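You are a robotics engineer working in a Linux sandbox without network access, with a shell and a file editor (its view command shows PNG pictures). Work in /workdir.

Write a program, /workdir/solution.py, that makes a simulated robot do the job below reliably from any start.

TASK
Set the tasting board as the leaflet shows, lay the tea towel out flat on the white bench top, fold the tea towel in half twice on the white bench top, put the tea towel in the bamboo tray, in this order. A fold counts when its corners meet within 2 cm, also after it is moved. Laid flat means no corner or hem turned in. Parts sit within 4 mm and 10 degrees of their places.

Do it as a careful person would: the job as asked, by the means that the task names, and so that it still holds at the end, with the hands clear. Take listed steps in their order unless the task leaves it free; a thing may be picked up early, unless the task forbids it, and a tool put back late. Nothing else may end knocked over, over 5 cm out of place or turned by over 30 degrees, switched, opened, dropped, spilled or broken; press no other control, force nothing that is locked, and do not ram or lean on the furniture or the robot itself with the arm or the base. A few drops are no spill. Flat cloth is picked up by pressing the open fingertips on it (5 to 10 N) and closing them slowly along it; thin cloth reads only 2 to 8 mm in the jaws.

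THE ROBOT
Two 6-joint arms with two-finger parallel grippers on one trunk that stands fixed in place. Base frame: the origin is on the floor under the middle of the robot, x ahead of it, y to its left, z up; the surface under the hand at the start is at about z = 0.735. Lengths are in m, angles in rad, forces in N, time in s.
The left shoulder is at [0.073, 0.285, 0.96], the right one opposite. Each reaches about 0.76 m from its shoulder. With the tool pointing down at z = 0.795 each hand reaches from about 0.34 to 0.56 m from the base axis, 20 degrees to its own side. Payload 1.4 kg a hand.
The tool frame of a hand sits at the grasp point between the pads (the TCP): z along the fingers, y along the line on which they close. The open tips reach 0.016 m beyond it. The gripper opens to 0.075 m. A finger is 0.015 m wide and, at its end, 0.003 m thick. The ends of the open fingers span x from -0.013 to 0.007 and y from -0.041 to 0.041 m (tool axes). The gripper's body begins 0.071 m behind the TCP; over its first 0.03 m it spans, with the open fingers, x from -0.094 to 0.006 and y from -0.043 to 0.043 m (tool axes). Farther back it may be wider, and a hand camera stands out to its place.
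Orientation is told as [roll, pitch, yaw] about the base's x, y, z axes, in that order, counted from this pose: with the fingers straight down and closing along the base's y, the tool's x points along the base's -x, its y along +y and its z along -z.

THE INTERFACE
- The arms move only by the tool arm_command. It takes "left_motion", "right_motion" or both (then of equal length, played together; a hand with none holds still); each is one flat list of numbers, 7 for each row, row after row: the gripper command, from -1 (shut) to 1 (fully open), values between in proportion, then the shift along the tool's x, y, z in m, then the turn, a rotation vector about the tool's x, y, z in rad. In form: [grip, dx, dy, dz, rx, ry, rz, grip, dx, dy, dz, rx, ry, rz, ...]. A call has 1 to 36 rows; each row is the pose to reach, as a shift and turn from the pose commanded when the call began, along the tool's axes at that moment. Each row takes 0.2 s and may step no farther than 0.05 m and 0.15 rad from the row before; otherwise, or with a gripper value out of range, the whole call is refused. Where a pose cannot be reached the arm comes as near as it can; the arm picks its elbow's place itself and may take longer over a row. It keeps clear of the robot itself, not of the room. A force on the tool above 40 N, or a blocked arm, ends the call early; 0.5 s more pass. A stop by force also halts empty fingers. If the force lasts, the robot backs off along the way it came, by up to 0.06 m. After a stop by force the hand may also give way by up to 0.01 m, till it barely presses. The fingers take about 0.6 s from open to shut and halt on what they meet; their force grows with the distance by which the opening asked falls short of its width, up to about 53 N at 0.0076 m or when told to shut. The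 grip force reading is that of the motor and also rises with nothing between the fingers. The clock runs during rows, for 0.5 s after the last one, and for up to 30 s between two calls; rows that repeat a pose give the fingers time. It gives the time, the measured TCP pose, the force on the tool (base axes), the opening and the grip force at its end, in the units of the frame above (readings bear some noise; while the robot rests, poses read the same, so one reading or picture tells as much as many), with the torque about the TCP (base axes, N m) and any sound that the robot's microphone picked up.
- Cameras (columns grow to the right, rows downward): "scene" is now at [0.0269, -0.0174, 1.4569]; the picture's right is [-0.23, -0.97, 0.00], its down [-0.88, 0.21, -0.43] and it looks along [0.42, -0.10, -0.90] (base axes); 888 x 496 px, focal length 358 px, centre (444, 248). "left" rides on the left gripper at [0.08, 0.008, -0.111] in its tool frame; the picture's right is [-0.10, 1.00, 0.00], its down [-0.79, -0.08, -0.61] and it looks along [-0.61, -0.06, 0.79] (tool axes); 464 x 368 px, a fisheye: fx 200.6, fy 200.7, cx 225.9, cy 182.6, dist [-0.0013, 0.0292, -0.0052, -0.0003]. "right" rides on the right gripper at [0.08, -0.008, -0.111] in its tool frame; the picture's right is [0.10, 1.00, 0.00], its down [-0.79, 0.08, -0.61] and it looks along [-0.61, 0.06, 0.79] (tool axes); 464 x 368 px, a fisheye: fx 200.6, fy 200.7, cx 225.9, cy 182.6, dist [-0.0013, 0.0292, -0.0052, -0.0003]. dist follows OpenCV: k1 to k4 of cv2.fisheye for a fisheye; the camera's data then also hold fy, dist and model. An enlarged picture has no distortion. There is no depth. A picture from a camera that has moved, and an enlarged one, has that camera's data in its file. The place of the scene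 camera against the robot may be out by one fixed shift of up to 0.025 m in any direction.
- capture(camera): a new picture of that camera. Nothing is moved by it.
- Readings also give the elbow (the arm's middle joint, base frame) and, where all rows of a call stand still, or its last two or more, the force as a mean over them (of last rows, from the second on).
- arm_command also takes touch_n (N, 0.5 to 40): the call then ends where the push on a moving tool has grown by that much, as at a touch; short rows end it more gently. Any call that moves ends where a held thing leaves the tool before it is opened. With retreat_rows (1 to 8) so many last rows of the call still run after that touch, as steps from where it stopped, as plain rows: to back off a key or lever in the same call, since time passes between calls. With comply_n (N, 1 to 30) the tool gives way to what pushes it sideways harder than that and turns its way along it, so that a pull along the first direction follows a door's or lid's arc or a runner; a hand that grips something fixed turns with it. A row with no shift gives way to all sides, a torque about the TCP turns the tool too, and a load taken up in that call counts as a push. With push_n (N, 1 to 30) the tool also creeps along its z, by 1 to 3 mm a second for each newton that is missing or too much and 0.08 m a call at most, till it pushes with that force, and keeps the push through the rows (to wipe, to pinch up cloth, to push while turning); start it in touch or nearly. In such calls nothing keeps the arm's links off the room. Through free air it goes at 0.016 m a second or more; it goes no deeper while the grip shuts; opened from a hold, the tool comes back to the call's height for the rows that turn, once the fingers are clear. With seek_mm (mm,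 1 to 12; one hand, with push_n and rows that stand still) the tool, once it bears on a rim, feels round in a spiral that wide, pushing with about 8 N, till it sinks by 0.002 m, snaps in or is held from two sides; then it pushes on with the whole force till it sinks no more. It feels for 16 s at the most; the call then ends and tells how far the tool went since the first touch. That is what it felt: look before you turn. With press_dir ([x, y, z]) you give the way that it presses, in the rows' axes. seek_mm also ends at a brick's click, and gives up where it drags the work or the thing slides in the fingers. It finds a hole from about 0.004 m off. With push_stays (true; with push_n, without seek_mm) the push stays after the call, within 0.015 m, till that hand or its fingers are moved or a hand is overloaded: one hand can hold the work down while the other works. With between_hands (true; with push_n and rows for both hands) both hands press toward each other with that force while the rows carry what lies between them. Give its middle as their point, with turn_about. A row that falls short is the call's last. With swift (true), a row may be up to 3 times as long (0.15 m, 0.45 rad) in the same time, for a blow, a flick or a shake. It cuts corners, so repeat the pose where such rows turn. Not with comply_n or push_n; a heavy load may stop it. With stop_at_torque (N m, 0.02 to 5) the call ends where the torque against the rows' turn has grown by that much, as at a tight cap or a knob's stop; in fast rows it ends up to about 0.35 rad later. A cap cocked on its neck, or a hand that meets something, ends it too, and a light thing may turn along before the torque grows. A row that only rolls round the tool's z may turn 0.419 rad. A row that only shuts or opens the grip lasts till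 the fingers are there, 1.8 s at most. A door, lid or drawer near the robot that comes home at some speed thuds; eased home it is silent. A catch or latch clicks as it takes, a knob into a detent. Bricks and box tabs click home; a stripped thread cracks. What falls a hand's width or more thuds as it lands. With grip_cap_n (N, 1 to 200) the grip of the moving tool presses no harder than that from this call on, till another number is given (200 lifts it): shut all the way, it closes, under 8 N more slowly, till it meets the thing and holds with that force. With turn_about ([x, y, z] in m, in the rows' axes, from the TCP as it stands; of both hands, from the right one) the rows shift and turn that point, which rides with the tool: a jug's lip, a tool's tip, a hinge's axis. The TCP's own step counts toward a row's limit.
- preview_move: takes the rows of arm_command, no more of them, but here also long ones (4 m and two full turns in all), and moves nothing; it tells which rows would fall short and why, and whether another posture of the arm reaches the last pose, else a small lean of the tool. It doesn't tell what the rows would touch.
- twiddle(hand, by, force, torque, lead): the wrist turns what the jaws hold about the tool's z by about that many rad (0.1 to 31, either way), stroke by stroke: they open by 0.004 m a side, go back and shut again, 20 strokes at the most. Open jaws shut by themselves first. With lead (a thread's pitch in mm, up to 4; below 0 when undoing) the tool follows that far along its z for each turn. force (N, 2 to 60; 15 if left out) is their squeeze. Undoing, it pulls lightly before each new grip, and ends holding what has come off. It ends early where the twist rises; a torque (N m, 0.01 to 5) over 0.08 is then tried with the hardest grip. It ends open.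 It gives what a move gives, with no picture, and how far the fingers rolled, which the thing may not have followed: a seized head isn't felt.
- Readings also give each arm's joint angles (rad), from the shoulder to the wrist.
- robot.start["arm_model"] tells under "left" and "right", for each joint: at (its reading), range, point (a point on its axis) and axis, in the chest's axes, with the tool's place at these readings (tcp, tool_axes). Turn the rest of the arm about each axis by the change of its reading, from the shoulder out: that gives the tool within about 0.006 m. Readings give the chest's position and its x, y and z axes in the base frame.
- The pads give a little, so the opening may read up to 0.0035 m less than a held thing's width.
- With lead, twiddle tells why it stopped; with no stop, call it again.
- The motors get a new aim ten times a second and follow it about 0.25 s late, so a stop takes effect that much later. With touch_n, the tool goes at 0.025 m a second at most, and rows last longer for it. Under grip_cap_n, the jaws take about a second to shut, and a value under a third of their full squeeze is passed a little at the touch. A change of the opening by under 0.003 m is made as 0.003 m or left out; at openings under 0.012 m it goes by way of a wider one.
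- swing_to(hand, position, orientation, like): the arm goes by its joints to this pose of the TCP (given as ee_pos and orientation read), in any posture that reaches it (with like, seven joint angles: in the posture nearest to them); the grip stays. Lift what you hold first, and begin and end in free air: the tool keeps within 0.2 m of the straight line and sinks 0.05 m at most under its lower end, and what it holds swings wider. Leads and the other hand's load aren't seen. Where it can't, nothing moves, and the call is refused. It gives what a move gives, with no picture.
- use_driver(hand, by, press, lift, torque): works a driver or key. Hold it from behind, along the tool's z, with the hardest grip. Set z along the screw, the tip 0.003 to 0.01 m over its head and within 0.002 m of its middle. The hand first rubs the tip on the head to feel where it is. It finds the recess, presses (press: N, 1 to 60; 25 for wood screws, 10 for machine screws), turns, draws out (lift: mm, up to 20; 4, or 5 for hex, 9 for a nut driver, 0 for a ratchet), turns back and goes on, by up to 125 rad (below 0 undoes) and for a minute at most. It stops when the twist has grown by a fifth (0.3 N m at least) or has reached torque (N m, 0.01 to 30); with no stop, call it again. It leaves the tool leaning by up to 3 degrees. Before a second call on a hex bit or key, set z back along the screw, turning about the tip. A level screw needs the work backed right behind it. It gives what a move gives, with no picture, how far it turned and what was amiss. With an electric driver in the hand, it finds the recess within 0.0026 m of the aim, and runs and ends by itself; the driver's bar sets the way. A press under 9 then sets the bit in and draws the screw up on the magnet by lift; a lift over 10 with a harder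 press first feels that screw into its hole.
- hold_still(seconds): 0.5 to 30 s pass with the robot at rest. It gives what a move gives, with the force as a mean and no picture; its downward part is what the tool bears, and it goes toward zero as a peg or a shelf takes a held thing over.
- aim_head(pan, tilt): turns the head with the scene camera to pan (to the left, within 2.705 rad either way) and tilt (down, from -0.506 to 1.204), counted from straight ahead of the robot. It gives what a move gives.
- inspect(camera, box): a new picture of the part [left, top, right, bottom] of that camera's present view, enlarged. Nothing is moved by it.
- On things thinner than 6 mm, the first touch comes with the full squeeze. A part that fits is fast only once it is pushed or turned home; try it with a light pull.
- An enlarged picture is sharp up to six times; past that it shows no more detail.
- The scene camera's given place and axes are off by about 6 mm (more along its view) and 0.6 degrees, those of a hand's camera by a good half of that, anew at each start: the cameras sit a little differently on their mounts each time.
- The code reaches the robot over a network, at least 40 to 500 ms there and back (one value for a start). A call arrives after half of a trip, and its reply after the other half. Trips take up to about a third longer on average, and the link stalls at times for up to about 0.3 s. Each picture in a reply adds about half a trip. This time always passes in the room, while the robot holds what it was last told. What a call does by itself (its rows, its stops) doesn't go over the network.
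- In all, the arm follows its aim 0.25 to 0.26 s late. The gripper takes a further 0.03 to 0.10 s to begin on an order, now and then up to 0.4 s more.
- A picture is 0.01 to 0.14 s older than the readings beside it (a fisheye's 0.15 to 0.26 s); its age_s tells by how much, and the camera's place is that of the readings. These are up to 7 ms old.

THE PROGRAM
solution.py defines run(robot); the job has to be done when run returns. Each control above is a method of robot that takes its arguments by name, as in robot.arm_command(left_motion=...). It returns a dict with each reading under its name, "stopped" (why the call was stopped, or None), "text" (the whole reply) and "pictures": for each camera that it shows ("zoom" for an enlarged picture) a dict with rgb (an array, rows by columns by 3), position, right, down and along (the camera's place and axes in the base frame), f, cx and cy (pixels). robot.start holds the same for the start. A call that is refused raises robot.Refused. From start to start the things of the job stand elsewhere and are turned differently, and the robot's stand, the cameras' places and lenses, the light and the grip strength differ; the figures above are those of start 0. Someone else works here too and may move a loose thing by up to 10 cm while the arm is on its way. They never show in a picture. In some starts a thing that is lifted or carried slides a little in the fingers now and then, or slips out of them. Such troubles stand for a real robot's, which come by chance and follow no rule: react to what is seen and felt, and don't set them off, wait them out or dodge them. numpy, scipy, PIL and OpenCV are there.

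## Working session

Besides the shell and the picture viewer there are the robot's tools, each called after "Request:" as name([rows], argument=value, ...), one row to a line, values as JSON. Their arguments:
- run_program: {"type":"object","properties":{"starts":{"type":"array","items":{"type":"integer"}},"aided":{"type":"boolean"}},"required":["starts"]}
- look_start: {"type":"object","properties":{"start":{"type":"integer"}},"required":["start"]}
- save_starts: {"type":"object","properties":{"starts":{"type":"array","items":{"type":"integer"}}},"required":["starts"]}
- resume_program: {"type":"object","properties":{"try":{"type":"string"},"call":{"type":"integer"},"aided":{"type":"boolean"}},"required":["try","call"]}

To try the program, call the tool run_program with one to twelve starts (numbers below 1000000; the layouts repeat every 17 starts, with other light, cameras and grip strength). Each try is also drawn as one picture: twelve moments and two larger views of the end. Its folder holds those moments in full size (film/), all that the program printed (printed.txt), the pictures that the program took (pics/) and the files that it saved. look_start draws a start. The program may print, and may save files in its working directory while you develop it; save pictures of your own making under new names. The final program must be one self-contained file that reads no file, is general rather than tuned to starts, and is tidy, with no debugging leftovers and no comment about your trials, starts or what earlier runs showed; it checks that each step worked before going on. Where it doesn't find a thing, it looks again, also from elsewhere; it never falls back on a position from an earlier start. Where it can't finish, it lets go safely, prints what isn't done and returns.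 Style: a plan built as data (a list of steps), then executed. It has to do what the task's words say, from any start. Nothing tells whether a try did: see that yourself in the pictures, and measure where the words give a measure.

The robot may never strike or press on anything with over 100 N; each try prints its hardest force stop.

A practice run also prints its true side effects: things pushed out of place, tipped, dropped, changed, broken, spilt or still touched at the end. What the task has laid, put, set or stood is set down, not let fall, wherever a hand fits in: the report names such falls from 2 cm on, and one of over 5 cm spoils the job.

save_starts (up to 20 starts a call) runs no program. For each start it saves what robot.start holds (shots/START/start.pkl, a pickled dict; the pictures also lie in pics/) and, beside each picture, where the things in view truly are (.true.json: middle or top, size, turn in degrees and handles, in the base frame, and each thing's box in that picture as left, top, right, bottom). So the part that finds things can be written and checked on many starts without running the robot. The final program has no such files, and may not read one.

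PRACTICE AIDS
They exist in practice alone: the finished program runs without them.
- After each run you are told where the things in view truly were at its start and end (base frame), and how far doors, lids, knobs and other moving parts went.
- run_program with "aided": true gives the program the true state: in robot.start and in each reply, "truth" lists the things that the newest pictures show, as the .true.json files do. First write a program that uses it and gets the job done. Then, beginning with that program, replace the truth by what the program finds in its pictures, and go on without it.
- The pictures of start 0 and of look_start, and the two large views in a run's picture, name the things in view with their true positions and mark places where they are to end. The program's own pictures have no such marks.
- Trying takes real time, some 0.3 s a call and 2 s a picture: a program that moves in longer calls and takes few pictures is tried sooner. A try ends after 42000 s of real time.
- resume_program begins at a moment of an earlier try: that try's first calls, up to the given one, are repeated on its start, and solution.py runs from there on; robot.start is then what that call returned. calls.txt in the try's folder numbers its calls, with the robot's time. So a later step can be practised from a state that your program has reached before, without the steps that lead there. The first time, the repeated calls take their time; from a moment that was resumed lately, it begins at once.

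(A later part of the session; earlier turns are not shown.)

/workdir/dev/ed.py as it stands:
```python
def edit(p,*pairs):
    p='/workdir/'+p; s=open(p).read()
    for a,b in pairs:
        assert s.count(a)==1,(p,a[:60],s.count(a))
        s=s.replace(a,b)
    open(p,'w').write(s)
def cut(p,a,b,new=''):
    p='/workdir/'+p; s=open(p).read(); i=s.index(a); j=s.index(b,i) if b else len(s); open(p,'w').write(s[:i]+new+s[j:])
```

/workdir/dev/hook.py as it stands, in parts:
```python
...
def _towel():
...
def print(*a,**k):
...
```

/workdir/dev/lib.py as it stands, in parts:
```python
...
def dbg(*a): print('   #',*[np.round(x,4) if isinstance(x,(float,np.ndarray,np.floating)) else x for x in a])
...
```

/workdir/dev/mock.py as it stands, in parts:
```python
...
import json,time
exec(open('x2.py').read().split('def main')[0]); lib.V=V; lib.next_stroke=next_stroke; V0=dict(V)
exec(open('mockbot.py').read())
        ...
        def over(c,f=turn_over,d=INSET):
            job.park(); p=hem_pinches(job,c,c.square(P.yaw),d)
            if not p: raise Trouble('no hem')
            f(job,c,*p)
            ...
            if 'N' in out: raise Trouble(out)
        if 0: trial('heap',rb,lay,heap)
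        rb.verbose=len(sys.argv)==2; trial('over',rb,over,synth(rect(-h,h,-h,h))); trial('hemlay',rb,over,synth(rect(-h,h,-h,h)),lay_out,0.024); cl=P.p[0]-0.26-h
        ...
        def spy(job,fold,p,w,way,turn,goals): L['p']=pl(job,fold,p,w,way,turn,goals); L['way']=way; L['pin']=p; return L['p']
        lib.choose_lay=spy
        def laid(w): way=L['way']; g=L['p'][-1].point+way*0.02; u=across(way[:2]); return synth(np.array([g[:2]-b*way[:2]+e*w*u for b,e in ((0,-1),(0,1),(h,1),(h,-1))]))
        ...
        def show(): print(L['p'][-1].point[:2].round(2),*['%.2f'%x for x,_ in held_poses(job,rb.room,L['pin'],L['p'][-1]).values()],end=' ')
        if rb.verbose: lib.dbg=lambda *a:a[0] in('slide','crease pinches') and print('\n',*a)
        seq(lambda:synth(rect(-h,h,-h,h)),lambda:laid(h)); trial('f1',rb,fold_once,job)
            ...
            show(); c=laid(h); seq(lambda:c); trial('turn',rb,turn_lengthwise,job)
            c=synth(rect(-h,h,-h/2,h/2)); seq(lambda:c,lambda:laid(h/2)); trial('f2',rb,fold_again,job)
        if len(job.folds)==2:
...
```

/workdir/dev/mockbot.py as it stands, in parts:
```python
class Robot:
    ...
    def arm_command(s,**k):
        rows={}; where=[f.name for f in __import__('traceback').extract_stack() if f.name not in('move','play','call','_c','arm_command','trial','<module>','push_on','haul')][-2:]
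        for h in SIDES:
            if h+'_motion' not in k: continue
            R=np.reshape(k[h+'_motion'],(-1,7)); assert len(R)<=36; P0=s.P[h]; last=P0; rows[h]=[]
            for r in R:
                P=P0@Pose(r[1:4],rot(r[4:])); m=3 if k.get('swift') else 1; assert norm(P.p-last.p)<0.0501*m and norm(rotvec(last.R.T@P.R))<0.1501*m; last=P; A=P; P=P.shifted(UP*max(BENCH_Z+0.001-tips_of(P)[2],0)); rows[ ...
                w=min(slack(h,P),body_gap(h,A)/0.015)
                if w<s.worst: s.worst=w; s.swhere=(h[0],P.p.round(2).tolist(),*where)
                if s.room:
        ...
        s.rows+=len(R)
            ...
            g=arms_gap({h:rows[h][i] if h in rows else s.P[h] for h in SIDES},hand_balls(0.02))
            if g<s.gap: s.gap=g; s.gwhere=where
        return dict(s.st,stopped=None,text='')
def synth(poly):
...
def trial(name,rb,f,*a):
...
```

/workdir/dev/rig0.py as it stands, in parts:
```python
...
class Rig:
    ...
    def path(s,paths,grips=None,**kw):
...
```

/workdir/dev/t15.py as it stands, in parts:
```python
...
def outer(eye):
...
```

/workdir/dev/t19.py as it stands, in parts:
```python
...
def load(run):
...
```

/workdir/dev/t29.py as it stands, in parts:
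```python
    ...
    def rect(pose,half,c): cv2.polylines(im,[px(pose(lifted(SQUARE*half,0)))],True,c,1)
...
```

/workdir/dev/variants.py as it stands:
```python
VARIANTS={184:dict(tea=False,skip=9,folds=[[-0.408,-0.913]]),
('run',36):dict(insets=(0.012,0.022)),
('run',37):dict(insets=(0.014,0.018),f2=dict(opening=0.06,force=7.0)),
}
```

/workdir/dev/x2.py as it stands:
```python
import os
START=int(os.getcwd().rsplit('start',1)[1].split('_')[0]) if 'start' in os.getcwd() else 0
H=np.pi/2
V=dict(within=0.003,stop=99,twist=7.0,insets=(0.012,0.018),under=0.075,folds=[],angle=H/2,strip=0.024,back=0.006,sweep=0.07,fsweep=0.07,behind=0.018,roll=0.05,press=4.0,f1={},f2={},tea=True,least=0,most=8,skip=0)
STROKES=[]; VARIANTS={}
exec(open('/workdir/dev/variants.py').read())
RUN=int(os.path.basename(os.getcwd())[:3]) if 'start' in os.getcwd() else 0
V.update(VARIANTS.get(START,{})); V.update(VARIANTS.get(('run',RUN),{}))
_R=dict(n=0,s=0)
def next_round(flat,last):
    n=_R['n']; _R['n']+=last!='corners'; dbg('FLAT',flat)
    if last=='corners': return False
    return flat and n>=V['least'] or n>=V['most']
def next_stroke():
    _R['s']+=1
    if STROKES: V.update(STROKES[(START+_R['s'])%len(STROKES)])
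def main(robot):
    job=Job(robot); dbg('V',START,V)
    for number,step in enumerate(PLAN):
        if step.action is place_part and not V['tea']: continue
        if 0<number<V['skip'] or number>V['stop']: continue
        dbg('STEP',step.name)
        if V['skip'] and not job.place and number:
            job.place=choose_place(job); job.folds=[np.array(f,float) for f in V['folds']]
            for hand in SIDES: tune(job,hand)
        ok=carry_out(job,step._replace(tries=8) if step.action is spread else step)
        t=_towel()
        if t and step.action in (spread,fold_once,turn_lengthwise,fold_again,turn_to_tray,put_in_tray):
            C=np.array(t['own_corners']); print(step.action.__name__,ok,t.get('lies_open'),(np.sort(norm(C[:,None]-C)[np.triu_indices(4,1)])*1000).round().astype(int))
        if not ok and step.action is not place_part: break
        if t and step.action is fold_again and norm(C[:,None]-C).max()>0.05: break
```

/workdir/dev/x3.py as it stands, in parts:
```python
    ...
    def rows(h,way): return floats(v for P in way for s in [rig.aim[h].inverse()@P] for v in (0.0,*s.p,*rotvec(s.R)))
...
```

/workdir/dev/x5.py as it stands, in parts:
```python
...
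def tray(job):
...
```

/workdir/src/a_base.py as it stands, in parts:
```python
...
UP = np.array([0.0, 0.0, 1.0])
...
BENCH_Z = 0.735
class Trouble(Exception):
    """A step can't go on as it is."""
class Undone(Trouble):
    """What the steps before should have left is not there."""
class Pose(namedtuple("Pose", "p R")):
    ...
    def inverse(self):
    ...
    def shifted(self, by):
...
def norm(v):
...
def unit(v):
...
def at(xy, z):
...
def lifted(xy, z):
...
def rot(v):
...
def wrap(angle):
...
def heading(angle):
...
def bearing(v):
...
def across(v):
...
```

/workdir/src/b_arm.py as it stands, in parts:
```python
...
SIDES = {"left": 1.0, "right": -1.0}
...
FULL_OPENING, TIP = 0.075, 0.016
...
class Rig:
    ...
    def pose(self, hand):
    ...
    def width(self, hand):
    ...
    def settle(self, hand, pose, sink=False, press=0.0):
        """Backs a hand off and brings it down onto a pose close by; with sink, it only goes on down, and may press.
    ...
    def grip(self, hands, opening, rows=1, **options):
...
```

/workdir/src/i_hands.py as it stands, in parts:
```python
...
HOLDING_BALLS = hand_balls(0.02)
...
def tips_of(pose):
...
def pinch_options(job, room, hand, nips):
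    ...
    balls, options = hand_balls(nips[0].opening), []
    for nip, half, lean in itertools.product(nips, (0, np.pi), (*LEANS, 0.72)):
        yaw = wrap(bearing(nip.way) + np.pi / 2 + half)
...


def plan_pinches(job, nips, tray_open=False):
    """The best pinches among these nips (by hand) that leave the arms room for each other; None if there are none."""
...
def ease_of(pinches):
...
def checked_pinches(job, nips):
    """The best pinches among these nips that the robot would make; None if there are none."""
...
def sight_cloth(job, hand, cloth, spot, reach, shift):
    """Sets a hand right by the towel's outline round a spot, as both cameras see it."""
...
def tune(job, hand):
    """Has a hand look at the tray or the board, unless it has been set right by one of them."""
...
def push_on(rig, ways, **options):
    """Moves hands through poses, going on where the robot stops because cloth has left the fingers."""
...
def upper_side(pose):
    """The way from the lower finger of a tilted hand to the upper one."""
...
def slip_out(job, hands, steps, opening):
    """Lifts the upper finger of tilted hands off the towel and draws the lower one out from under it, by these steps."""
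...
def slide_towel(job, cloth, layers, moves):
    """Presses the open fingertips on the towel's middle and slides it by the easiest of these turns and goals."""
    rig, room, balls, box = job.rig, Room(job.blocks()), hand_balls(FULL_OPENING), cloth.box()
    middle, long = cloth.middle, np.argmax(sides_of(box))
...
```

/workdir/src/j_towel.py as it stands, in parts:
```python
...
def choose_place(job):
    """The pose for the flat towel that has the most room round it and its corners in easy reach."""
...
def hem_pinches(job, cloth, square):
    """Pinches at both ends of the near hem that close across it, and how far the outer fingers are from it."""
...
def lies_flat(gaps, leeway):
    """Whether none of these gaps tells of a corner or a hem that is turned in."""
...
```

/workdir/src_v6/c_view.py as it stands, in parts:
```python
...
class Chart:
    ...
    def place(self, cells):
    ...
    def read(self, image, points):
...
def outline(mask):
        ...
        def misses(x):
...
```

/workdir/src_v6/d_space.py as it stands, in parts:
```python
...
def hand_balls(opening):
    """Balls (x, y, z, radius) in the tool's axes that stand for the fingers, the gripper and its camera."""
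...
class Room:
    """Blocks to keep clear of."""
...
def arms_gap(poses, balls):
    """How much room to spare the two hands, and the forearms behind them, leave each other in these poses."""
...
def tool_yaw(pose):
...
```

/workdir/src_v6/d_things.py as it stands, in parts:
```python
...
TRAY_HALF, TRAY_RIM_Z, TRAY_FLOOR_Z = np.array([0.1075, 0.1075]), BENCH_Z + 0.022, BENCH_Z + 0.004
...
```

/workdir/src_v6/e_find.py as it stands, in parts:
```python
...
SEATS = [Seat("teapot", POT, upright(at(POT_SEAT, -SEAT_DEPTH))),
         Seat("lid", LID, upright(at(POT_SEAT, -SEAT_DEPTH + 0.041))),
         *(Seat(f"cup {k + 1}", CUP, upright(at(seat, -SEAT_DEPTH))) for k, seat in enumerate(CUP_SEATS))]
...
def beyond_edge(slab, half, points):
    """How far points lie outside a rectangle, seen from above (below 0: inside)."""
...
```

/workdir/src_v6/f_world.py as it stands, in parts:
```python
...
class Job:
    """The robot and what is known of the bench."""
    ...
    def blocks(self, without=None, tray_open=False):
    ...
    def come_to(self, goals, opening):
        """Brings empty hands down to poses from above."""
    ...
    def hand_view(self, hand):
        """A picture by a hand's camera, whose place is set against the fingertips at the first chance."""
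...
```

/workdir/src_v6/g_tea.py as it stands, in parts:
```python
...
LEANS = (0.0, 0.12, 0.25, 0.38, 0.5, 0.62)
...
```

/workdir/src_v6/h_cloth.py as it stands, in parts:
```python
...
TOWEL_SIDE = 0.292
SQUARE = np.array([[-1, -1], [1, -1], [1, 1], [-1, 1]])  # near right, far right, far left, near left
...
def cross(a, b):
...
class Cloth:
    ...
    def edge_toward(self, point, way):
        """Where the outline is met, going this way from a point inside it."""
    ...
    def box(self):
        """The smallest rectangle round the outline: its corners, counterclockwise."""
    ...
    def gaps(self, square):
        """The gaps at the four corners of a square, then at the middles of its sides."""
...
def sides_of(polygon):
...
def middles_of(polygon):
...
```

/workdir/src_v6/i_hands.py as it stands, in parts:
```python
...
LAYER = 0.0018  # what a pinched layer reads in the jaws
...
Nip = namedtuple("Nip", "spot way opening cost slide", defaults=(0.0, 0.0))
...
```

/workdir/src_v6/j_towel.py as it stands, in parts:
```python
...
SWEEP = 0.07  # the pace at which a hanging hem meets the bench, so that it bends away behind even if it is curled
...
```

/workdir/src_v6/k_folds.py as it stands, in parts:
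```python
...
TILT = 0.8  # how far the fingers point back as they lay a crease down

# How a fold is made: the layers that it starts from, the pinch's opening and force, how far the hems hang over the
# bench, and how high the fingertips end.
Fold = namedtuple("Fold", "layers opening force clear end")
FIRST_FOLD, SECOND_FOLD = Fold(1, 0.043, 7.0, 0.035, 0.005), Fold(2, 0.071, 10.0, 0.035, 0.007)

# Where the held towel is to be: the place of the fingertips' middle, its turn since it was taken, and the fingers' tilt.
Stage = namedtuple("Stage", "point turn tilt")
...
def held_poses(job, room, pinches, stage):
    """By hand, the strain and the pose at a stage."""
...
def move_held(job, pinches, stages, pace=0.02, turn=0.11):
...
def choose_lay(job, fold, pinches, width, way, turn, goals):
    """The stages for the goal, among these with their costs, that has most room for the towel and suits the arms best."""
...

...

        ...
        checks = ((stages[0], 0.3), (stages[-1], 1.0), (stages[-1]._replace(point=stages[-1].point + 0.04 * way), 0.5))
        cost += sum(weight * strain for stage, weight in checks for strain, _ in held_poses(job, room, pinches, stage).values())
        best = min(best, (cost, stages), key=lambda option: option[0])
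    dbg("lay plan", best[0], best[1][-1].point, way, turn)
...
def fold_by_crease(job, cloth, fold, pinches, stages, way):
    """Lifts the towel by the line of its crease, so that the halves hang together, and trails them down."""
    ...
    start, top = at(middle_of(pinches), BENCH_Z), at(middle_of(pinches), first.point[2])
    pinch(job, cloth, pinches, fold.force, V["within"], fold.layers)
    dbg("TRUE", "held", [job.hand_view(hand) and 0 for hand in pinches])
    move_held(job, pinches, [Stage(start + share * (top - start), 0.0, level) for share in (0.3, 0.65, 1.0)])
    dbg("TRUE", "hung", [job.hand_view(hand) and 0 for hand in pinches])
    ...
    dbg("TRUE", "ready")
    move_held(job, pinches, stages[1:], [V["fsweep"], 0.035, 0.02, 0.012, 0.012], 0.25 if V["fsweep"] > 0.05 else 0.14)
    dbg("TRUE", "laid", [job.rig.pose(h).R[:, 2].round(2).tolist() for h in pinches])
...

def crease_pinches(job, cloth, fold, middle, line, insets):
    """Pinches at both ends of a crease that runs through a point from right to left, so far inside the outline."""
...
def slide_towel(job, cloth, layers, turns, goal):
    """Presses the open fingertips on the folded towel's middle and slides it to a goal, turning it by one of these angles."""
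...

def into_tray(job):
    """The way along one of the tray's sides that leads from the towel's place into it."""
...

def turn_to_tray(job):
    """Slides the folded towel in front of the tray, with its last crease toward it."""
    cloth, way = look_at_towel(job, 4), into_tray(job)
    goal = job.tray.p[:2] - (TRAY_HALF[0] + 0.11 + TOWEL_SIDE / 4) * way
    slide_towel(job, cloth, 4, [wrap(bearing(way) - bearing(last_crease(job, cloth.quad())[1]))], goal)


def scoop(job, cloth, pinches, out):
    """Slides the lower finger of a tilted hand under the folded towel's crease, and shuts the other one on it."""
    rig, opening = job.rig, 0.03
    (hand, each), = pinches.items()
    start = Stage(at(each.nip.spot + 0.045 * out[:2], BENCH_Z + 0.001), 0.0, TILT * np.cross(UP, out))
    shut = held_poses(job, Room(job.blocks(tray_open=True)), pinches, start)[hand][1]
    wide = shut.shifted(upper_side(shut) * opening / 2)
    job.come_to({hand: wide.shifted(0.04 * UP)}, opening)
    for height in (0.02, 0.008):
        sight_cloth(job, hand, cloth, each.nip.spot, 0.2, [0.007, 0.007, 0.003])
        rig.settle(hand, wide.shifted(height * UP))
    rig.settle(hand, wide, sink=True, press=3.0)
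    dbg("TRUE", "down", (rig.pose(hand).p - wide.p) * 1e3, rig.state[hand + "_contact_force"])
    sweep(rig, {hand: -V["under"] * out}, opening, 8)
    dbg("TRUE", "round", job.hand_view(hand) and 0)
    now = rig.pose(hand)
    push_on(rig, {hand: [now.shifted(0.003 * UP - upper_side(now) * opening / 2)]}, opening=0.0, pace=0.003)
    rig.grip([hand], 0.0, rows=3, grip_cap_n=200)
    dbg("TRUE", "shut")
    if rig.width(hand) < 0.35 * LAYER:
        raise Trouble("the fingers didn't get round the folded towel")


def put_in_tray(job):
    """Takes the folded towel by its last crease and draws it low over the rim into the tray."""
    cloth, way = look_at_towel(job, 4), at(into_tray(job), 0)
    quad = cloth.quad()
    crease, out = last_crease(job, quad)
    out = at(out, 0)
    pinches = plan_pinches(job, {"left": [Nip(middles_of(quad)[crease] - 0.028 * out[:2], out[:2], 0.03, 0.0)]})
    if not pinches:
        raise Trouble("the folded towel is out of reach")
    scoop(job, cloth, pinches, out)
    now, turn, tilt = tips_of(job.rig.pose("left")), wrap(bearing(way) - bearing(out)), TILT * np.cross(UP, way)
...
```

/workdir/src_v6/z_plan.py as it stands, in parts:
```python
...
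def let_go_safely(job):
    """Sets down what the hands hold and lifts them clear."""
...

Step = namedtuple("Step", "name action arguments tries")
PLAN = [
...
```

```bash
cd /workdir/dev; python3 - <<'E'
from ed import *
p='src/k_folds.py'
edit(p,('V["within"]','fold.within'),('[V["fsweep"], 0.035, 0.02, 0.012, 0.012], 0.25 if V["fsweep"] > 0.05 else 0.14)','[SWEEP, 0.035, 0.02, 0.012, 0.012], 0.25)'),
('''# How a fold is made: the layers that it starts from, the pinch's opening and force, how far the hems hang over the
# bench, and how high the fingertips end.
Fold = namedtuple("Fold", "layers opening force clear end")
FIRST_FOLD, SECOND_FOLD = Fold(1, 0.043, 7.0, 0.035, 0.005), Fold(2, 0.071, 10.0, 0.035, 0.007)
''','''# How a fold is made: the layers that it starts from, the pinch's opening, force and leeway, how far the hems hang over
# the bench, and how high the fingertips end.
Fold = namedtuple("Fold", "layers opening force within clear end")
FIRST_FOLD, SECOND_FOLD = Fold(1, 0.043, 7.0, 0.002, 0.035, 0.005), Fold(2, 0.071, 10.0, 0.003, 0.035, 0.007)
'''),
('''    dbg("TRUE", "held", [job.hand_view(hand) and 0 for hand in pinches])
''',''))
cut(p,'def crease_pinches','def into_tray','''def crease_nips(fold, ends, line):
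    return {hand: [Nip(end, across(line), fold.opening)] for hand, end in zip(("right", "left"), ends)}


def fold_across(job, cloth, fold, middle, line, insets):
    """Folds the towel along a line through a point, from right to left, and lays it down with the crease toward the robot.

    The hands pinch so far inside the outline."""
    ends = [cloth.edge_toward(middle, side * line) - side * inset * line for side, inset in zip((-1, 1), insets)]
    pinches, way = checked_pinches(job, crease_nips(fold, ends, line)), -job.place.R[:, 0]
    if not pinches:
        return False
    dbg("crease pinches", *[(h, p.nip.spot.round(3).tolist(), p.tool.R[:, 2].round(2).tolist(), round(tool_yaw(p.tool), 2), round(p.ease, 2)) for h, p in pinches.items()])
    goals = [(3 * norm(np.subtract(offset, [-0.02, 0])), job.place([*offset, 0])[:2])
             for offset in itertools.product(np.arange(-0.06, 0.03, 0.015), np.arange(-0.04, 0.07, 0.02))]
    turn = wrap(bearing(way) - bearing(across(line)))
    fold_by_crease(job, cloth, fold, pinches, choose_lay(job, fold, pinches, TOWEL_SIDE / fold.layers, way, turn, goals), way)
    return True


def fold_once(job):
    cloth = look_at_towel(job)
    square = cloth.square(job.place.yaw)
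    if not lies_flat(cloth.gaps(square), 0.006):
        raise Undone("the towel doesn't lie flat")
    ends = middles_of(square)[[0, 2]]
    line = unit(ends[1] - ends[0])
    if not fold_across(job, cloth, FIRST_FOLD._replace(**V["f1"]), ends.mean(0), line, (0.009, 0.009)):
        slide_towel(job, cloth, 1, [(wrap(job.place.yaw + np.pi / 2 - bearing(line)), job.place.p[:2])])
        raise Trouble("the towel had to be moved within reach")


def look_at_folded(job):
    """Checks that the towel lies as the folds should have left it.

    Gives the towel, its outline's corners, the number of the side that is the last crease, and the way out across that."""
    cloth = look_at_towel(job, 2 * len(job.folds))
    quad = cloth.quad()
    crease = np.argmax(-np.array([across(side) for side in unit(np.roll(quad, -1, 0) - quad)]) @ job.folds[-1])
    job.folds[-1] = -across(unit(quad[crease - 3] - quad[crease]))
    sides = np.roll(sides_of(quad), -crease)
    wanted = TOWEL_SIDE * np.array([1.0, 0.5, 1.0, 0.5] if len(job.folds) == 1 else [0.5] * 4)
    dbg("FOLDED", len(job.folds), sides, sides_of(cloth.box()), cloth.misses(np.roll(quad, -crease, 0)), cloth.area / TOWEL_SIDE ** 2)
    if np.abs(sides - wanted).max() > V["neat"]:
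        raise Undone("the corners of the folded towel don't meet")
    return cloth, quad, crease, job.folds[-1]


def turn_lengthwise(job):
    """Slides the doubled towel to where both hands can take its middle, with an end toward the robot."""
    cloth, _, _, out = look_at_folded(job)

    def ease(spot):
        offset, angle = spot
        middle, line = job.place([*offset, 0])[:2], heading(job.place.yaw + np.pi / 2 + angle)
        ends = middle + np.outer([-1, 1], (TOWEL_SIDE / 4 - 0.017) * line)
        return ease_of(plan_pinches(job, crease_nips(SECOND_FOLD, ends, line))) - 2 * norm(offset) - 0.3 * abs(angle)

    offset, angle = max(itertools.product(itertools.product((-0.025, 0.0, 0.025), (-0.03, 0.0, 0.03)), (-0.3, 0.0, 0.3)), key=ease)
    turns = wrap(job.place.yaw + angle + np.array([-0.5, 0.5]) * np.pi - bearing(out))
    dbg("lengthwise", offset, angle)
    slide_towel(job, cloth, 2, [(turn, job.place([*offset, 0])[:2]) for turn in turns if abs(turn) < 2.2])


def fold_again(job):
    cloth, quad, _, out = look_at_folded(job)
    side = np.sign(out @ job.place.R[:2, 1])
    insets = V["insets"][::-1] if side > 0 else V["insets"]
    if abs(out @ job.place.R[:2, 0]) > 0.55 or not fold_across(job, cloth, SECOND_FOLD._replace(**V["f2"]), quad.mean(0), side * out, insets):
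        turn_lengthwise(job)
        raise Trouble("the towel had to be moved within reach")


''')
cut(p,'def turn_to_tray',None,'''def turn_to_tray(job):
    """Slides the folded towel in front of the tray, with its last crease toward it."""
    cloth, _, _, out = look_at_folded(job)
    way = into_tray(job)
    slide_towel(job, cloth, 4, [(wrap(bearing(way) - bearing(out)), job.tray.p[:2] - (TRAY_HALF[0] + 0.12 + TOWEL_SIDE / 4) * way)])


def scoop(job, cloth, pinches, out):
    """Slides the lower finger of a tilted hand in under the folded towel's crease, and shuts the other one on it."""
    rig, opening = job.rig, 0.03
    (hand, each), = pinches.items()
    start = Stage(at(each.nip.spot + 0.045 * out[:2], BENCH_Z + 0.001), 0.0, TILT * np.cross(UP, out))
    shut = held_poses(job, Room(job.blocks(tray_open=True)), pinches, start)[hand][1]
    wide = shut.shifted(upper_side(shut) * opening / 2)
    job.come_to({hand: wide.shifted(0.04 * UP)}, opening)
    for height in (0.02, 0.008):
        sight_cloth(job, hand, cloth, each.nip.spot, 0.2, [0.007, 0.007, 0.003])
        rig.settle(hand, wide.shifted(height * UP))
    rig.settle(hand, wide.shifted(-0.004 * UP), sink=True, press=4.0)
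    dbg("TRUE", "down", (rig.pose(hand).p - wide.p) * 1e3, rig.state[hand + "_contact_force"])
    rig.offset[hand] = rig.offset[hand] + (wide.p[2] - rig.pose(hand).p[2]) * UP
    for forward in (0.0, 0.02, V["under"]):
        push_on(rig, {hand: [wide.shifted(V["hover"] * UP - forward * out)]}, pace=0.006)
        dbg("TRUE", "round", (rig.pose(hand).p - wide.p) * 1e3, rig.state[hand + "_contact_force"])
    dbg("view", job.hand_view(hand) and 0)
    now = rig.pose(hand)
    push_on(rig, {hand: [now.shifted(-upper_side(now) * opening / 2)]}, opening=0.0, pace=0.003)
    rig.grip([hand], 0.0, rows=2, grip_cap_n=200)
    dbg("TRUE", "shut")
    if rig.width(hand) < 0.35 * LAYER:
        raise Trouble("the fingers didn't get round the folded towel")


def put_in_tray(job):
    """Takes the folded towel by its last crease and draws it low over the rim into the tray."""
    cloth, quad, crease, out = look_at_folded(job)
    way, out, edge = at(into_tray(job), 0), at(out, 0), middles_of(quad)[crease]
    pinches = plan_pinches(job, {"left": [Nip(edge - 0.028 * out[:2], out[:2], 0.03)]}) if way @ out > 0.8 else None
    if not pinches:
        turn_to_tray(job)
        raise Trouble("the towel had to be moved within reach")
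    scoop(job, cloth, pinches, out)
    now, turn, tilt = tips_of(job.rig.pose("left")), wrap(bearing(way) - bearing(out)), TILT * np.cross(UP, way)
    aside = (now[:2] - cloth.box().mean(0)) @ across(out)
    goal = at(job.tray.p[:2] + (TOWEL_SIDE / 4 - 0.003) * way[:2] + aside * across(way), TRAY_FLOOR_Z + 0.007)
    rim = at(goal - 0.185 * way, BENCH_Z + V["over"])
    move_held(job, pinches, [Stage(now + (rim - now) * [0.4, 0.4, 0.7], turn / 2, rot(-UP * turn / 2) @ tilt),
                             *(Stage(point, turn, tilt) for point in (rim, rim + 0.1 * way, goal - 0.03 * way + 0.015 * UP, goal))], 0.012)
    dbg("TRUE", "laid")
    slip_out(job, pinches, [0.012 * way + 0.012 * UP, 0.025 * way + 0.04 * UP], 0.014)


def check_tray(job):
    cloth, *_ = look_at_folded(job)
    dbg("TRAY", job.tray.inverse()(lifted(cloth.box(), 0))[:, :2].round(3).tolist())
    if beyond_edge(job.tray, TRAY_HALF, lifted(cloth.line, BENCH_Z)).max() > -0.002:
        raise Trouble("the towel isn't inside the tray")
''')
p='src/z_plan.py'
cut(p,'Step = namedtuple',None,'''# A step is tried so many times. Where it finds the work before it undone, the plan goes back to the step named by redo.
Step = namedtuple("Step", "name action arguments tries redo", defaults=((), 3, None))
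SPREAD = "lay the towel out flat"
PLAN = [
    Step("look the bench over", get_ready),
    *(Step(f"put the {seat.name} in its place", place_part, (seat,), 6) for seat in SEATS),
    Step(SPREAD, spread, tries=8),
    Step("fold the towel in half", fold_once, redo=SPREAD),
    Step("turn the towel lengthwise", turn_lengthwise, redo=SPREAD),
    Step("fold the towel in half again", fold_again, redo=SPREAD),
    Step("turn the towel to the tray", turn_to_tray, redo=SPREAD),
    Step("put the towel in the tray", put_in_tray, tries=4, redo=SPREAD),
    Step("check the towel in the tray", check_tray, tries=1),
    Step("take the hands clear", finish),
]
FRESH_STARTS = 6


def carry_out(job, step):
    for _ in range(step.tries):
        try:
            step.action(job, *step.arguments)
            return True
        except Trouble as trouble:
            print(f"{step.name}: {trouble}")
            with contextlib.suppress(Trouble):
                let_go_safely(job)
            if isinstance(trouble, Undone):
                break
    return False


def run(robot):
    job, names = Job(robot), [step.name for step in PLAN]
    number, fresh_starts = 0, FRESH_STARTS
    while number < len(PLAN):
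        step = PLAN[number]
        dbg("STEP", step.name)
        if carry_out(job, step):
            number += 1
        elif step.redo and fresh_starts:
            number, fresh_starts = names.index(step.redo), fresh_starts - 1
        else:
            print("Not done:", "; ".join(names[number:]))
            return
    print("Done.")
''')
open('x2.py','w').write('''import os
START=int(os.getcwd().rsplit('start',1)[1].split('_')[0]) if 'start' in os.getcwd() else 0
RUN=int(os.path.basename(os.getcwd())[:3]) if 'start' in os.getcwd() else 0
V=dict(neat=0.025,insets=(0.012,0.02),under=0.045,hover=0.004,over=0.048,folds=[],f1={},f2={},tea=True,skip=0,stop=99,limit=7000,redo=1)
VARIANTS={}
exec(open('/workdir/dev/variants.py').read())
V.update(VARIANTS.get(START,{})); V.update(VARIANTS.get(('run',RUN),{}))
class TimeUp(Exception): pass
_look=look_at_towel
def look_at_towel(job,layers=1):
    c=_look(job,layers)
    if 'start' in os.getcwd() and _time.time()-_S['t0']>V['limit']: raise TimeUp
    return c
def report(name,ok):
    t=_towel()
    if t:
        C=np.array(t['own_corners']); d=(np.sort(norm(C[:,None]-C)[np.triu_indices(4,1)])*1000).round().astype(int)
        txt=f"{name[:9]} {'' if ok else 'FAILED'} {t.get('lies_open')} {d[:2] if d[-1]>200 else d[-3:]} t={_time.time()-_S['t0']:.0f}"
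        print(txt) if name in('spread','fold_once','fold_again','check_tray') else dbg('PRINT',txt)
def main(robot):
    job=Job(robot); dbg('V',START,V); number=0; redo=V['redo']; names=[s.name for s in PLAN]
    while number<len(PLAN) and number<=V['stop']:
        step=PLAN[number]
        if step.action is place_part and not V['tea'] or 0<number<V['skip']: number+=1; continue
        dbg('STEP',step.name)
        if V['skip'] and number:
            job.place=choose_place(job); job.folds=[np.array(f,float) for f in V['folds']]; V['skip']=0
            for hand in SIDES: tune(job,hand)
        try: ok=carry_out(job,step)
        except TimeUp: print('time up in',step.name); break
        if number>5: report(step.action.__name__,ok)
        if ok or step.action is place_part: number+=1
        elif step.redo and redo: redo-=1; number=names.index(step.redo)
        else: break
''')
s=open('mock.py').read()
s=s.replace("lib.V=V; lib.next_stroke=next_stroke; V0=dict(V)","lib.V=V").replace(".split('def main')",".split('class TimeUp')")
s=s.replace("p=hem_pinches(job,c,c.square(P.yaw),d)\n            if not p:","p=hem_pinches(job,c,c.square(P.yaw))\n            if not p[0]:")
s=s.replace("if 0: trial('heap',rb,lay,heap)","if os.environ.get('HEAP'): trial('heap',rb,lay,heap); trial('round',rb,bring_round,job,heap)")
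s=s.replace("in('slide','crease pinches')","in('slide','crease pinches','lengthwise')")
s=s.replace("c=synth(rect(-h,h,-h/2,h/2)); seq","c=synth(L['goal']+SQUARE*[h/2,h]@np.array([job.folds[-1],across(job.folds[-1])])); seq")
s=s.replace("lib.choose_lay=spy","lib.choose_lay=spy; sl=slide_towel\n        def spy2(job,c,l,m): L['goal']=m[0][1]; sl(job,c,l,m)\n        lib.slide_towel=spy2")
open('mock.py','w').write(s)
E
echo "VARIANTS={}" > variants.py; python3 build.py x2.py; head -12 lib.py; (timeout 550 python3 mock.py 0 1 2 3 4 5 6 7 8 > /tmp/m1 2>&1 & timeout 550 python3 mock.py 9 10 11 12 13 14 15 16 > /tmp/m2 2>&1; wait); cat /tmp/m1 /tmp/m2 | cut -c1-330
```

```text
2667 lines
import glob as _g
def dbg(*a): print('   #',*[np.round(x,4) if isinstance(x,(float,np.ndarray,np.floating)) else x for x in a])
for _f in sorted(_g.glob('/workdir/src/*.py')):
    exec(compile(open(_f).read(),_f,'exec'))
import pickle,sys,glob
sys.path.insert(0,'/workdir')
from mont import mont
np.set_printoptions(precision=4,suppress=True,linewidth=170)
def bgr(v): return np.clip(v.rgb[...,::-1]*200,0,255).astype(np.uint8).copy()
def dots(im,uv,c=(0,0,255),r=1):
    for p in np.asarray(uv).reshape(-1,2):
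        if np.all(np.abs(p)<5000): cv2.circle(im,(int(round(p[0]*16)),int(round(p[1]*16))),int(r*16),c,-1,cv2.LINE_AA,4)
0 [ 0.41 -0.09] over hemlay f1 [ 0.41 -0.07] 0.00 0.00 turn f2[clear 1 (r, [0.41, -0.21, 0.75], 13, press_on, settle) gap -13 [press_on, settle] ] [ 0.41 -0.03] 0.00 0.00 turn tray[clear -5 (l, [0.36, 0.31, 0.75], 6, put_in_tray, move_held) ] 
1 [ 0.41 -0.06] over hemlay f1 [ 0.4  -0.06] 0.00 0.00 turn f2[clear -4 (r, [0.44, -0.15, 0.76], 13, press_on, settle) gap -10 [press_on, settle] ] [ 0.41 -0.02] 0.00 0.00 turn tray[clear -5 (l, [0.36, 0.31, 0.75], 6, put_in_tray, move_held) ] 
2 [ 0.45 -0.  ] over hemlay f1 [ 0.42 -0.  ] 0.00 0.00 turn f2[gap -5 [press_on, settle] ] [ 0.41 -0.02] 0.00 0.00 turn tray[clear -1 (l, [0.47, 0.41, 0.75], 6, put_in_tray, move_held) ] 
3 [0.44 0.06] over hemlay f1 [0.43 0.06] 0.00 0.00 turn f2[gap -9 [press_on, settle] ] [0.41 0.04] 0.00 0.00 turn tray[clear -1 (l, [0.46, 0.46, 0.76], 6, put_in_tray, slip_out) ] 
4 [0.43 0.01] over hemlay f1 [0.42 0.01] 0.00 0.00 turn f2[gap -6 [press_on, settle] ] [ 0.42 -0.01] 0.00 0.00 turn tray[clear -2 (l, [0.41, 0.4, 0.75], 6, put_in_tray, move_held) ] 
5 [0.4 0.1] over hemlay f1 [0.42 0.14] 0.00 0.00 turn f2[gap -31 [slip_out, lift_off] ] [0.38 0.08] 0.00 0.00 turn tray[clear 2 (l, [0.35, 0.51, 0.77], 6, put_in_tray, slip_out) ] 
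6 [ 0.45 -0.02] over hemlay f1 [ 0.44 -0.02] 0.00 0.00 turn f2[gap -14 [press_on, settle] ] [ 0.42 -0.06] 0.00 0.00 turn tray[clear -5 (l, [0.46, 0.36, 0.75], 6, put_in_tray, move_held) ] 
7 [ 0.44 -0.06] over hemlay f1 [ 0.43 -0.07] 0.00 0.00 turn f2[gap -12 [press_on, settle] ] [ 0.43 -0.07] 0.00 0.00 turn tray[clear -5 (l, [0.36, 0.36, 0.75], 5, put_in_tray, move_held) ] 
8 [0.45 0.19] over[clear -3 (l, [0.57, 0.28, 0.75], 4, turn_over, release) ] hemlay f1 [0.41 0.16] 0.00 0.00 turn f2[clear -4 (r, [0.47, 0.16, 0.75], 3, press_on, settle) gap -20 [slip_out, lift_off] ] [0.43 0.18] 0.00 0.50 turn tray[clear -6 (l, [0.16, 0.43, 0.78], 0, put_in_tray, move_held) ] 
9 [ 0.42 -0.05] over hemlay f1 [ 0.4  -0.05] 0.00 0.00 turn f2[gap -10 [press_on, settle] ] [ 0.4  -0.07] 0.00 0.00 turn tray[clear -5 (l, [0.41, 0.36, 0.75], 6, put_in_tray, move_held) ] 
10 [0.41 0.07] over hemlay f1[gap -1 [slip_out, lift_off] ] [0.38 0.07] 0.00 0.00 turn f2[gap -12 [press_on, settle] ] [0.4  0.11] 0.00 0.00 turn tray[clear -4 (l, [0.36, 0.46, 0.75], 6, put_in_tray, move_held) ] 
11 [0.45 0.03] over hemlay f1 [0.42 0.03] 0.00 0.00 turn f2[gap -18 [press_on, settle] ] [ 0.41 -0.01] 0.00 0.00 turn tray[clear -1 (l, [0.47, 0.41, 0.75], 5, put_in_tray, move_held) ] 
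12 [ 0.41 -0.05] over hemlay f1 [ 0.4  -0.05] 0.00 0.00 turn f2[gap -12 [press_on, settle] ] [ 0.4  -0.07] 0.00 0.00 turn tray[clear -5 (l, [0.36, 0.36, 0.75], 6, put_in_tray, move_held) ] 
13 [ 0.46 -0.06] over hemlay f1 [ 0.43 -0.07] 0.00 0.00 turn f2[gap -11 [press_on, settle] ] [ 0.42 -0.07] 0.00 0.00 turn tray[clear -5 (l, [0.46, 0.36, 0.75], 6, put_in_tray, move_held) ] 
14 [ 0.43 -0.  ] over hemlay f1 [ 0.42 -0.  ] 0.00 0.00 turn f2[gap -6 [press_on, settle] ] [ 0.42 -0.02] 0.00 0.00 turn tray[clear -2 (l, [0.41, 0.4, 0.75], 5, put_in_tray, move_held) ] 
15 [0.42 0.01] over hemlay f1 [0.4  0.01] 0.00 0.00 turn f2[gap -7 [press_on, settle] ] [ 0.4  -0.01] 0.00 0.00 turn tray[clear -2 (l, [0.41, 0.4, 0.75], 6, put_in_tray, move_held) ] 
16 [ 0.43 -0.  ] over hemlay f1 [ 0.42 -0.  ] 0.00 0.00 turn f2[gap -6 [press_on, settle] ] [ 0.42 -0.02] 0.00 0.00 turn tray[clear -2 (l, [0.41, 0.4, 0.75], 6, put_in_tray, move_held) ] 
```

```bash
cd /workdir/dev; python3 - <<'E'
from ed import *
p='src/k_folds.py'
edit(p,('''        cost += sum(weight * strain for stage, weight in checks for strain, _ in held_poses(job, room, pinches, stage).values())
''','''        for stage, weight in checks:
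            strains, poses = zip(*held_poses(job, room, pinches, stage).values())
            cost += weight * sum(strains) + 40 * max(0.015 - arms_gap(dict(zip(pinches, poses)), HOLDING_BALLS), 0)
'''),
('(TOWEL_SIDE / 4 - 0.003)','(TOWEL_SIDE / 4 - 0.005)'),
('''                             *(Stage(point, turn, tilt) for point in (rim, rim + 0.1 * way, goal - 0.03 * way + 0.015 * UP, goal))], 0.012)
''','''                             Stage(rim, turn, tilt), Stage(rim + 0.11 * way, turn, tilt),
                             Stage(goal - 0.02 * way + 0.018 * UP, turn, 0.8 * tilt), Stage(goal, turn, 0.6 * tilt)], 0.012)
'''),
('''    cloth, *_ = look_at_folded(job)
    dbg("TRAY", job.tray.inverse()(lifted(cloth.box(), 0))[:, :2].round(3).tolist())
    if beyond_edge(job.tray, TRAY_HALF, lifted(cloth.line, BENCH_Z)).max() > -0.002:
        raise Trouble("the towel isn't inside the tray")
''','''    cloth, _, _, out = look_at_folded(job)
    dbg("TRAY", job.tray.inverse()(lifted(cloth.box(), 0))[:, :2].round(3).tolist())
    if beyond_edge(job.tray, TRAY_HALF, lifted(cloth.line, BENCH_Z)).max() > -0.005:
        slide_towel(job, cloth, 8, [(wrap(4 * (job.tray.yaw - bearing(out))) / 4, job.tray.p[:2])])
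        raise Trouble("the towel had to be moved off the tray's rim")
'''))
edit('src/z_plan.py',('check_tray, tries=1)','check_tray)'))
edit('src/i_hands.py',('rig, room, balls, box = job.rig, Room(job.blocks()), hand_balls(FULL_OPENING), cloth.box()','rig, room, balls, box = job.rig, Room(job.blocks(tray_open=True)), hand_balls(FULL_OPENING), cloth.box()'),
('(*LEANS, 0.72)','(*LEANS, 0.72, 0.8)'))
edit('dev/mockbot.py',("rows[h].append(P)","rows[h].append(A)"),("s.gwhere=where","s.gwhere=where+[np.round([rows[h][i].p if h in rows else s.P[h].p for h in SIDES],2).tolist(),[round((rows[h][i] if h in rows else s.P[h]).R[2,2],2) for h in SIDES]]"))
E
grep -n "^LEANS" ../src/*.py; (timeout 550 python3 mock.py 0 1 3 5 6 8 > /tmp/m1 2>&1 & timeout 550 python3 mock.py 7 10 11 12 14 > /tmp/m2 2>&1; wait); cat /tmp/m1 /tmp/m2 | sed 's/np.float64//g' | cut -c1-380
```

```text
../src/g_tea.py:4:LEANS = (0.0, 0.12, 0.25, 0.38, 0.5, 0.62)
0 [ 0.41 -0.09] over hemlay f1 [ 0.41 -0.07] 0.00 0.00 turn f2[clear 1 (r, [0.41, -0.21, 0.75], 13, press_on, settle) gap -5 [press_on, settle, [[0.46, -0.09, 0.76], [0.43, -0.2, 0.73]], [(-0.7), (-0.8)]] ] [ 0.41 -0.03] 0.00 0.01 turn tray 
1 [ 0.41 -0.06] over hemlay f1 [ 0.4  -0.06] 0.00 0.00 turn f2[gap -15 [press_on, settle, [[0.42, -0.01, 0.76], [0.42, -0.11, 0.78]], [(-0.81), (-0.69)]] ] [ 0.43 -0.02] 0.01 0.00 turn tray 
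3 [0.44 0.06] over hemlay f1 [0.43 0.06] 0.00 0.00 turn f2[gap -15 [press_on, settle, [[0.44, 0.12, 0.76], [0.47, 0.02, 0.79]], [(-0.81), (-0.69)]] ] [0.43 0.04] 0.01 0.00 turn tray 
5 [0.4 0.1] over hemlay f1 [0.42 0.14] 0.00 0.00 turn f2[gap -22 [press_on, settle, [[0.4, 0.2, 0.76], [0.43, 0.11, 0.79]], [(-0.81), (-0.69)]] ] [0.4  0.14] 0.01 0.12 turn tray 
6 [ 0.45 -0.02] over hemlay f1 [ 0.44 -0.02] 0.00 0.00 turn f2[gap -8 [press_on, settle, [[0.45, 0.04, 0.76], [0.48, -0.07, 0.78]], [(-0.82), (-0.7)]] ] [ 0.44 -0.06] 0.01 0.00 turn tray 
8 [0.45 0.19] over[clear -3 (l, [0.57, 0.28, 0.75], 4, turn_over, release) ] hemlay f1 [0.41 0.16] 0.00 0.00 turn f2[clear -12 (r, [0.49, 0.16, 0.75], 3, press_on, settle) gap -31 [press_on, settle, [[0.49, 0.25, 0.76], [0.49, 0.17, 0.79]], [(-0.81), (-0.68)]] ] [0.44 0.15] 0.01 0.00 turn[clear -5 (l, [0.5, 0.13, 0.75], 3, press_on, settle) ] tray[clear -6 (l, [0.16, 0.43, 0.78
7 [ 0.44 -0.06] over hemlay f1 [ 0.43 -0.07] 0.00 0.00 turn f2 [ 0.43 -0.07] 0.01 0.01 turn tray 
10 [0.41 0.07] over hemlay f1[gap -1 [slip_out, lift_off, [[0.34, 0.2, 0.78], [0.33, -0.05, 0.8]], [(-0.83), (-0.8)]] ] [0.38 0.07] 0.00 0.00 turn f2[gap -18 [press_on, settle, [[0.38, 0.14, 0.76], [0.41, 0.04, 0.79]], [(-0.81), (-0.69)]] ] [0.41 0.13] 0.01 0.00 turn tray 
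11 [0.45 0.03] over hemlay f1 [0.42 0.03] 0.00 0.00 turn f2[gap -12 [press_on, settle, [[0.45, 0.09, 0.76], [0.48, -0.01, 0.79]], [(-0.81), (-0.7)]] ] [ 0.42 -0.01] 0.01 0.00 turn tray 
12 [ 0.41 -0.05] over hemlay f1 [ 0.4  -0.05] 0.00 0.00 turn f2[gap -11 [press_on, settle, [[0.43, -0.01, 0.76], [0.4, -0.12, 0.72]], [(-0.81), (-0.77)]] ] [ 0.4  -0.07] 0.01 0.00 turn tray 
14 [ 0.43 -0.  ] over hemlay f1 [ 0.42 -0.  ] 0.00 0.00 turn f2 [ 0.42 -0.02] 0.01 0.00 turn tray 
```

```bash
cd /workdir/dev; python3 - <<'E'
import pickle,glob,re
n=0
for f in sorted(glob.glob('/workdir/runs/0[13][48]_*/calls.pkl')):
    for c in pickle.load(open(f,'rb')):
        t=c['st']['text']
        if 'out of reach' in t:
            rows=len([v for k,v in c['k'].items() if k.endswith('motion')][0])//7
            n+=1
            if n%3==0 or '034' in f: print(f[14:26],c['n'],rows,[l[:330] for l in t.split('\n') if 'reach' in l])
E
```

```text
018_start188 627 6 ["left hand out of reach, approached as far as the arm can: row 4 (row 4: the arm can't take that pose from this posture; short by 0.005 m and 0.0 rad)"]
018_start189 397 21 ['right hand out of reach, approached as far as the arm can: row 4 (row 4: the arm would meet the other arm; short by 0.013 m and 0.017 rad)']
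018_start189 476 8 ['right hand out of reach, approached as far as the arm can: row 6 (row 6: the arm would meet the other arm; short by 0.004 m and 0.0 rad)']
018_start189 589 28 ['left hand out of reach, approached as far as the arm can: row 1 (row 1: joint 4 at its end (1 is at the shoulder); short by 0.03 m and 0.052 rad)']
018_start191 368 25 ['right hand out of reach, approached as far as the arm can: row 1 (row 1: the arm would meet the other arm; short by 0.029 m and 0.017 rad)']
018_start191 371 11 ['left hand out of reach, approached as far as the arm can: row 9 (row 9: the arm would meet the other arm; short by 0.015 m and 0.0 rad)']
018_start191 534 7 ['left hand out of reach, approached as far as the arm can: row 1 (row 1: the arm would meet the other arm; short by 0.018 m and 0.017 rad)', 'right hand out of reach, approached as far as the arm can: row 1 (row 1: the arm would meet the other arm; short by 0.01 m and 0.0 rad)']
018_start191 538 25 ['left hand out of reach, approached as far as the arm can: row 1 (row 1: the arm would meet the other arm; short by 0.044 m and 0.017 rad)']
018_start192 325 21 ['right hand out of reach, approached as far as the arm can: row 17 (row 17: the arm would meet the other arm; short by 0.02 m and 0.035 rad)']
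018_start192 328 11 ['right hand out of reach, approached as far as the arm can: row 6 (row 6: the arm would meet the other arm; short by 0.012 m and 0.035 rad)']
018_start192 566 3 ['left hand out of reach, approached as far as the arm can: row 1 (row 1: the arm would meet the other arm; short by 0.007 m and 0.017 rad)']
018_start193 911 8 ['right hand out of reach, approached as far as the arm can: row 8 (row 8: the arm would meet the other arm; short by 0.013 m and 0.017 rad)']
018_start194 411 26 ['left hand out of reach, approached as far as the arm can: row 1 (row 1: the arm would meet the other arm; short by 0.021 m and 0.017 rad)']
018_start194 416 5 ['left hand out of reach, approached as far as the arm can: row 1 (row 1: the arm would meet the other arm; short by 0.014 m and 0.017 rad)']
018_start197 489 7 ['left hand out of reach, approached as far as the arm can: row 1 (row 1: the arm would meet the other arm; short by 0.015 m and 0.017 rad)', 'right hand out of reach, approached as far as the arm can: row 1 (row 1: the arm would meet the other arm; short by 0.008 m and 0.017 rad)']
018_start200 453 8 ['left hand out of reach, approached as far as the arm can: row 8 (row 8: the arm would meet the other arm; short by 0.004 m and 0.017 rad)', 'right hand out of reach, approached as far as the arm can: row 8 (row 8: the arm would meet the other arm; short by 0.023 m and 0.035 rad)']
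018_start200 752 12 ['right hand out of reach, approached as far as the arm can: row 4 (row 4: the arm would meet the other arm; short by 0.015 m and 0.035 rad)']
018_start200 758 15 ['right hand out of reach, approached as far as the arm can: row 9 (row 9: the arm would meet the other arm; short by 0.012 m and 0.017 rad)']
018_start201 551 20 ['left hand out of reach, approached as far as the arm can: row 1 (row 1: the arm would meet the other arm; short by 0.008 m and 0.017 rad)']
018_start201 838 1 ['left hand out of reach, approached as far as the arm can: row 1 (row 1: the arm would meet the other arm; short by 0.005 m and 0.0 rad)']
034_start192 566 8 ["left hand out of reach, approached as far as the arm can: row 8 (row 8: the arm can't take that pose from this posture; short by 0.005 m and 0.0 rad)"]
034_start192 568 6 ["left hand out of reach, approached as far as the arm can: row 1 (row 1: the arm can't take that pose from this posture; short by 0.012 m and 0.017 rad)"]
```

```bash
cd /workdir/dev; python3 - <<'E'
import pickle,glob,re
for f in sorted(glob.glob('/workdir/runs/018_start1[89][19]/calls.pkl')):
    C=pickle.load(open(f,'rb'))
    for a,c in zip(C,C[1:]):
        t=c['st']['text']
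        if 'out of reach' in t and a['n']==c['n']-1:
            rows=len([v for k,v in c['k'].items() if k.endswith('motion')][0])//7
            print(c['n'],rows,re.findall(r"(left|right) hand out of reach.*?row (\d+).*?short by ([\d.]+) m",t),round(c['st']['clock']-a['st']['clock'],1))
E
```

```text
358 20 [('right', '1', '0.007')] 1.0
397 21 [('right', '4', '0.013')] 1.5
401 8 [('right', '1', '0.012')] 0.9
439 20 [('left', '2', '0.004')] 1.2
476 8 [('right', '6', '0.004')] 1.9
477 20 [('right', '14', '0.008')] 3.6
366 13 [('right', '2', '0.025')] 1.0
367 15 [('left', '11', '0.018')] 2.9
368 25 [('right', '1', '0.029')] 0.9
369 11 [('left', '7', '0.007')] 2.0
370 25 [('right', '1', '0.045')] 0.8
371 11 [('left', '9', '0.015')] 2.4
531 3 [('left', '2', '0.004')] 1.0
534 7 [('left', '1', '0.018'), ('right', '1', '0.01')] 0.8
535 25 [('left', '1', '0.044')] 0.9
537 6 [('left', '1', '0.028')] 0.8
538 25 [('left', '1', '0.044')] 0.8
540 6 [('left', '2', '0.028')] 1.0
570 20 [('right', '2', '0.004')] 1.0
```

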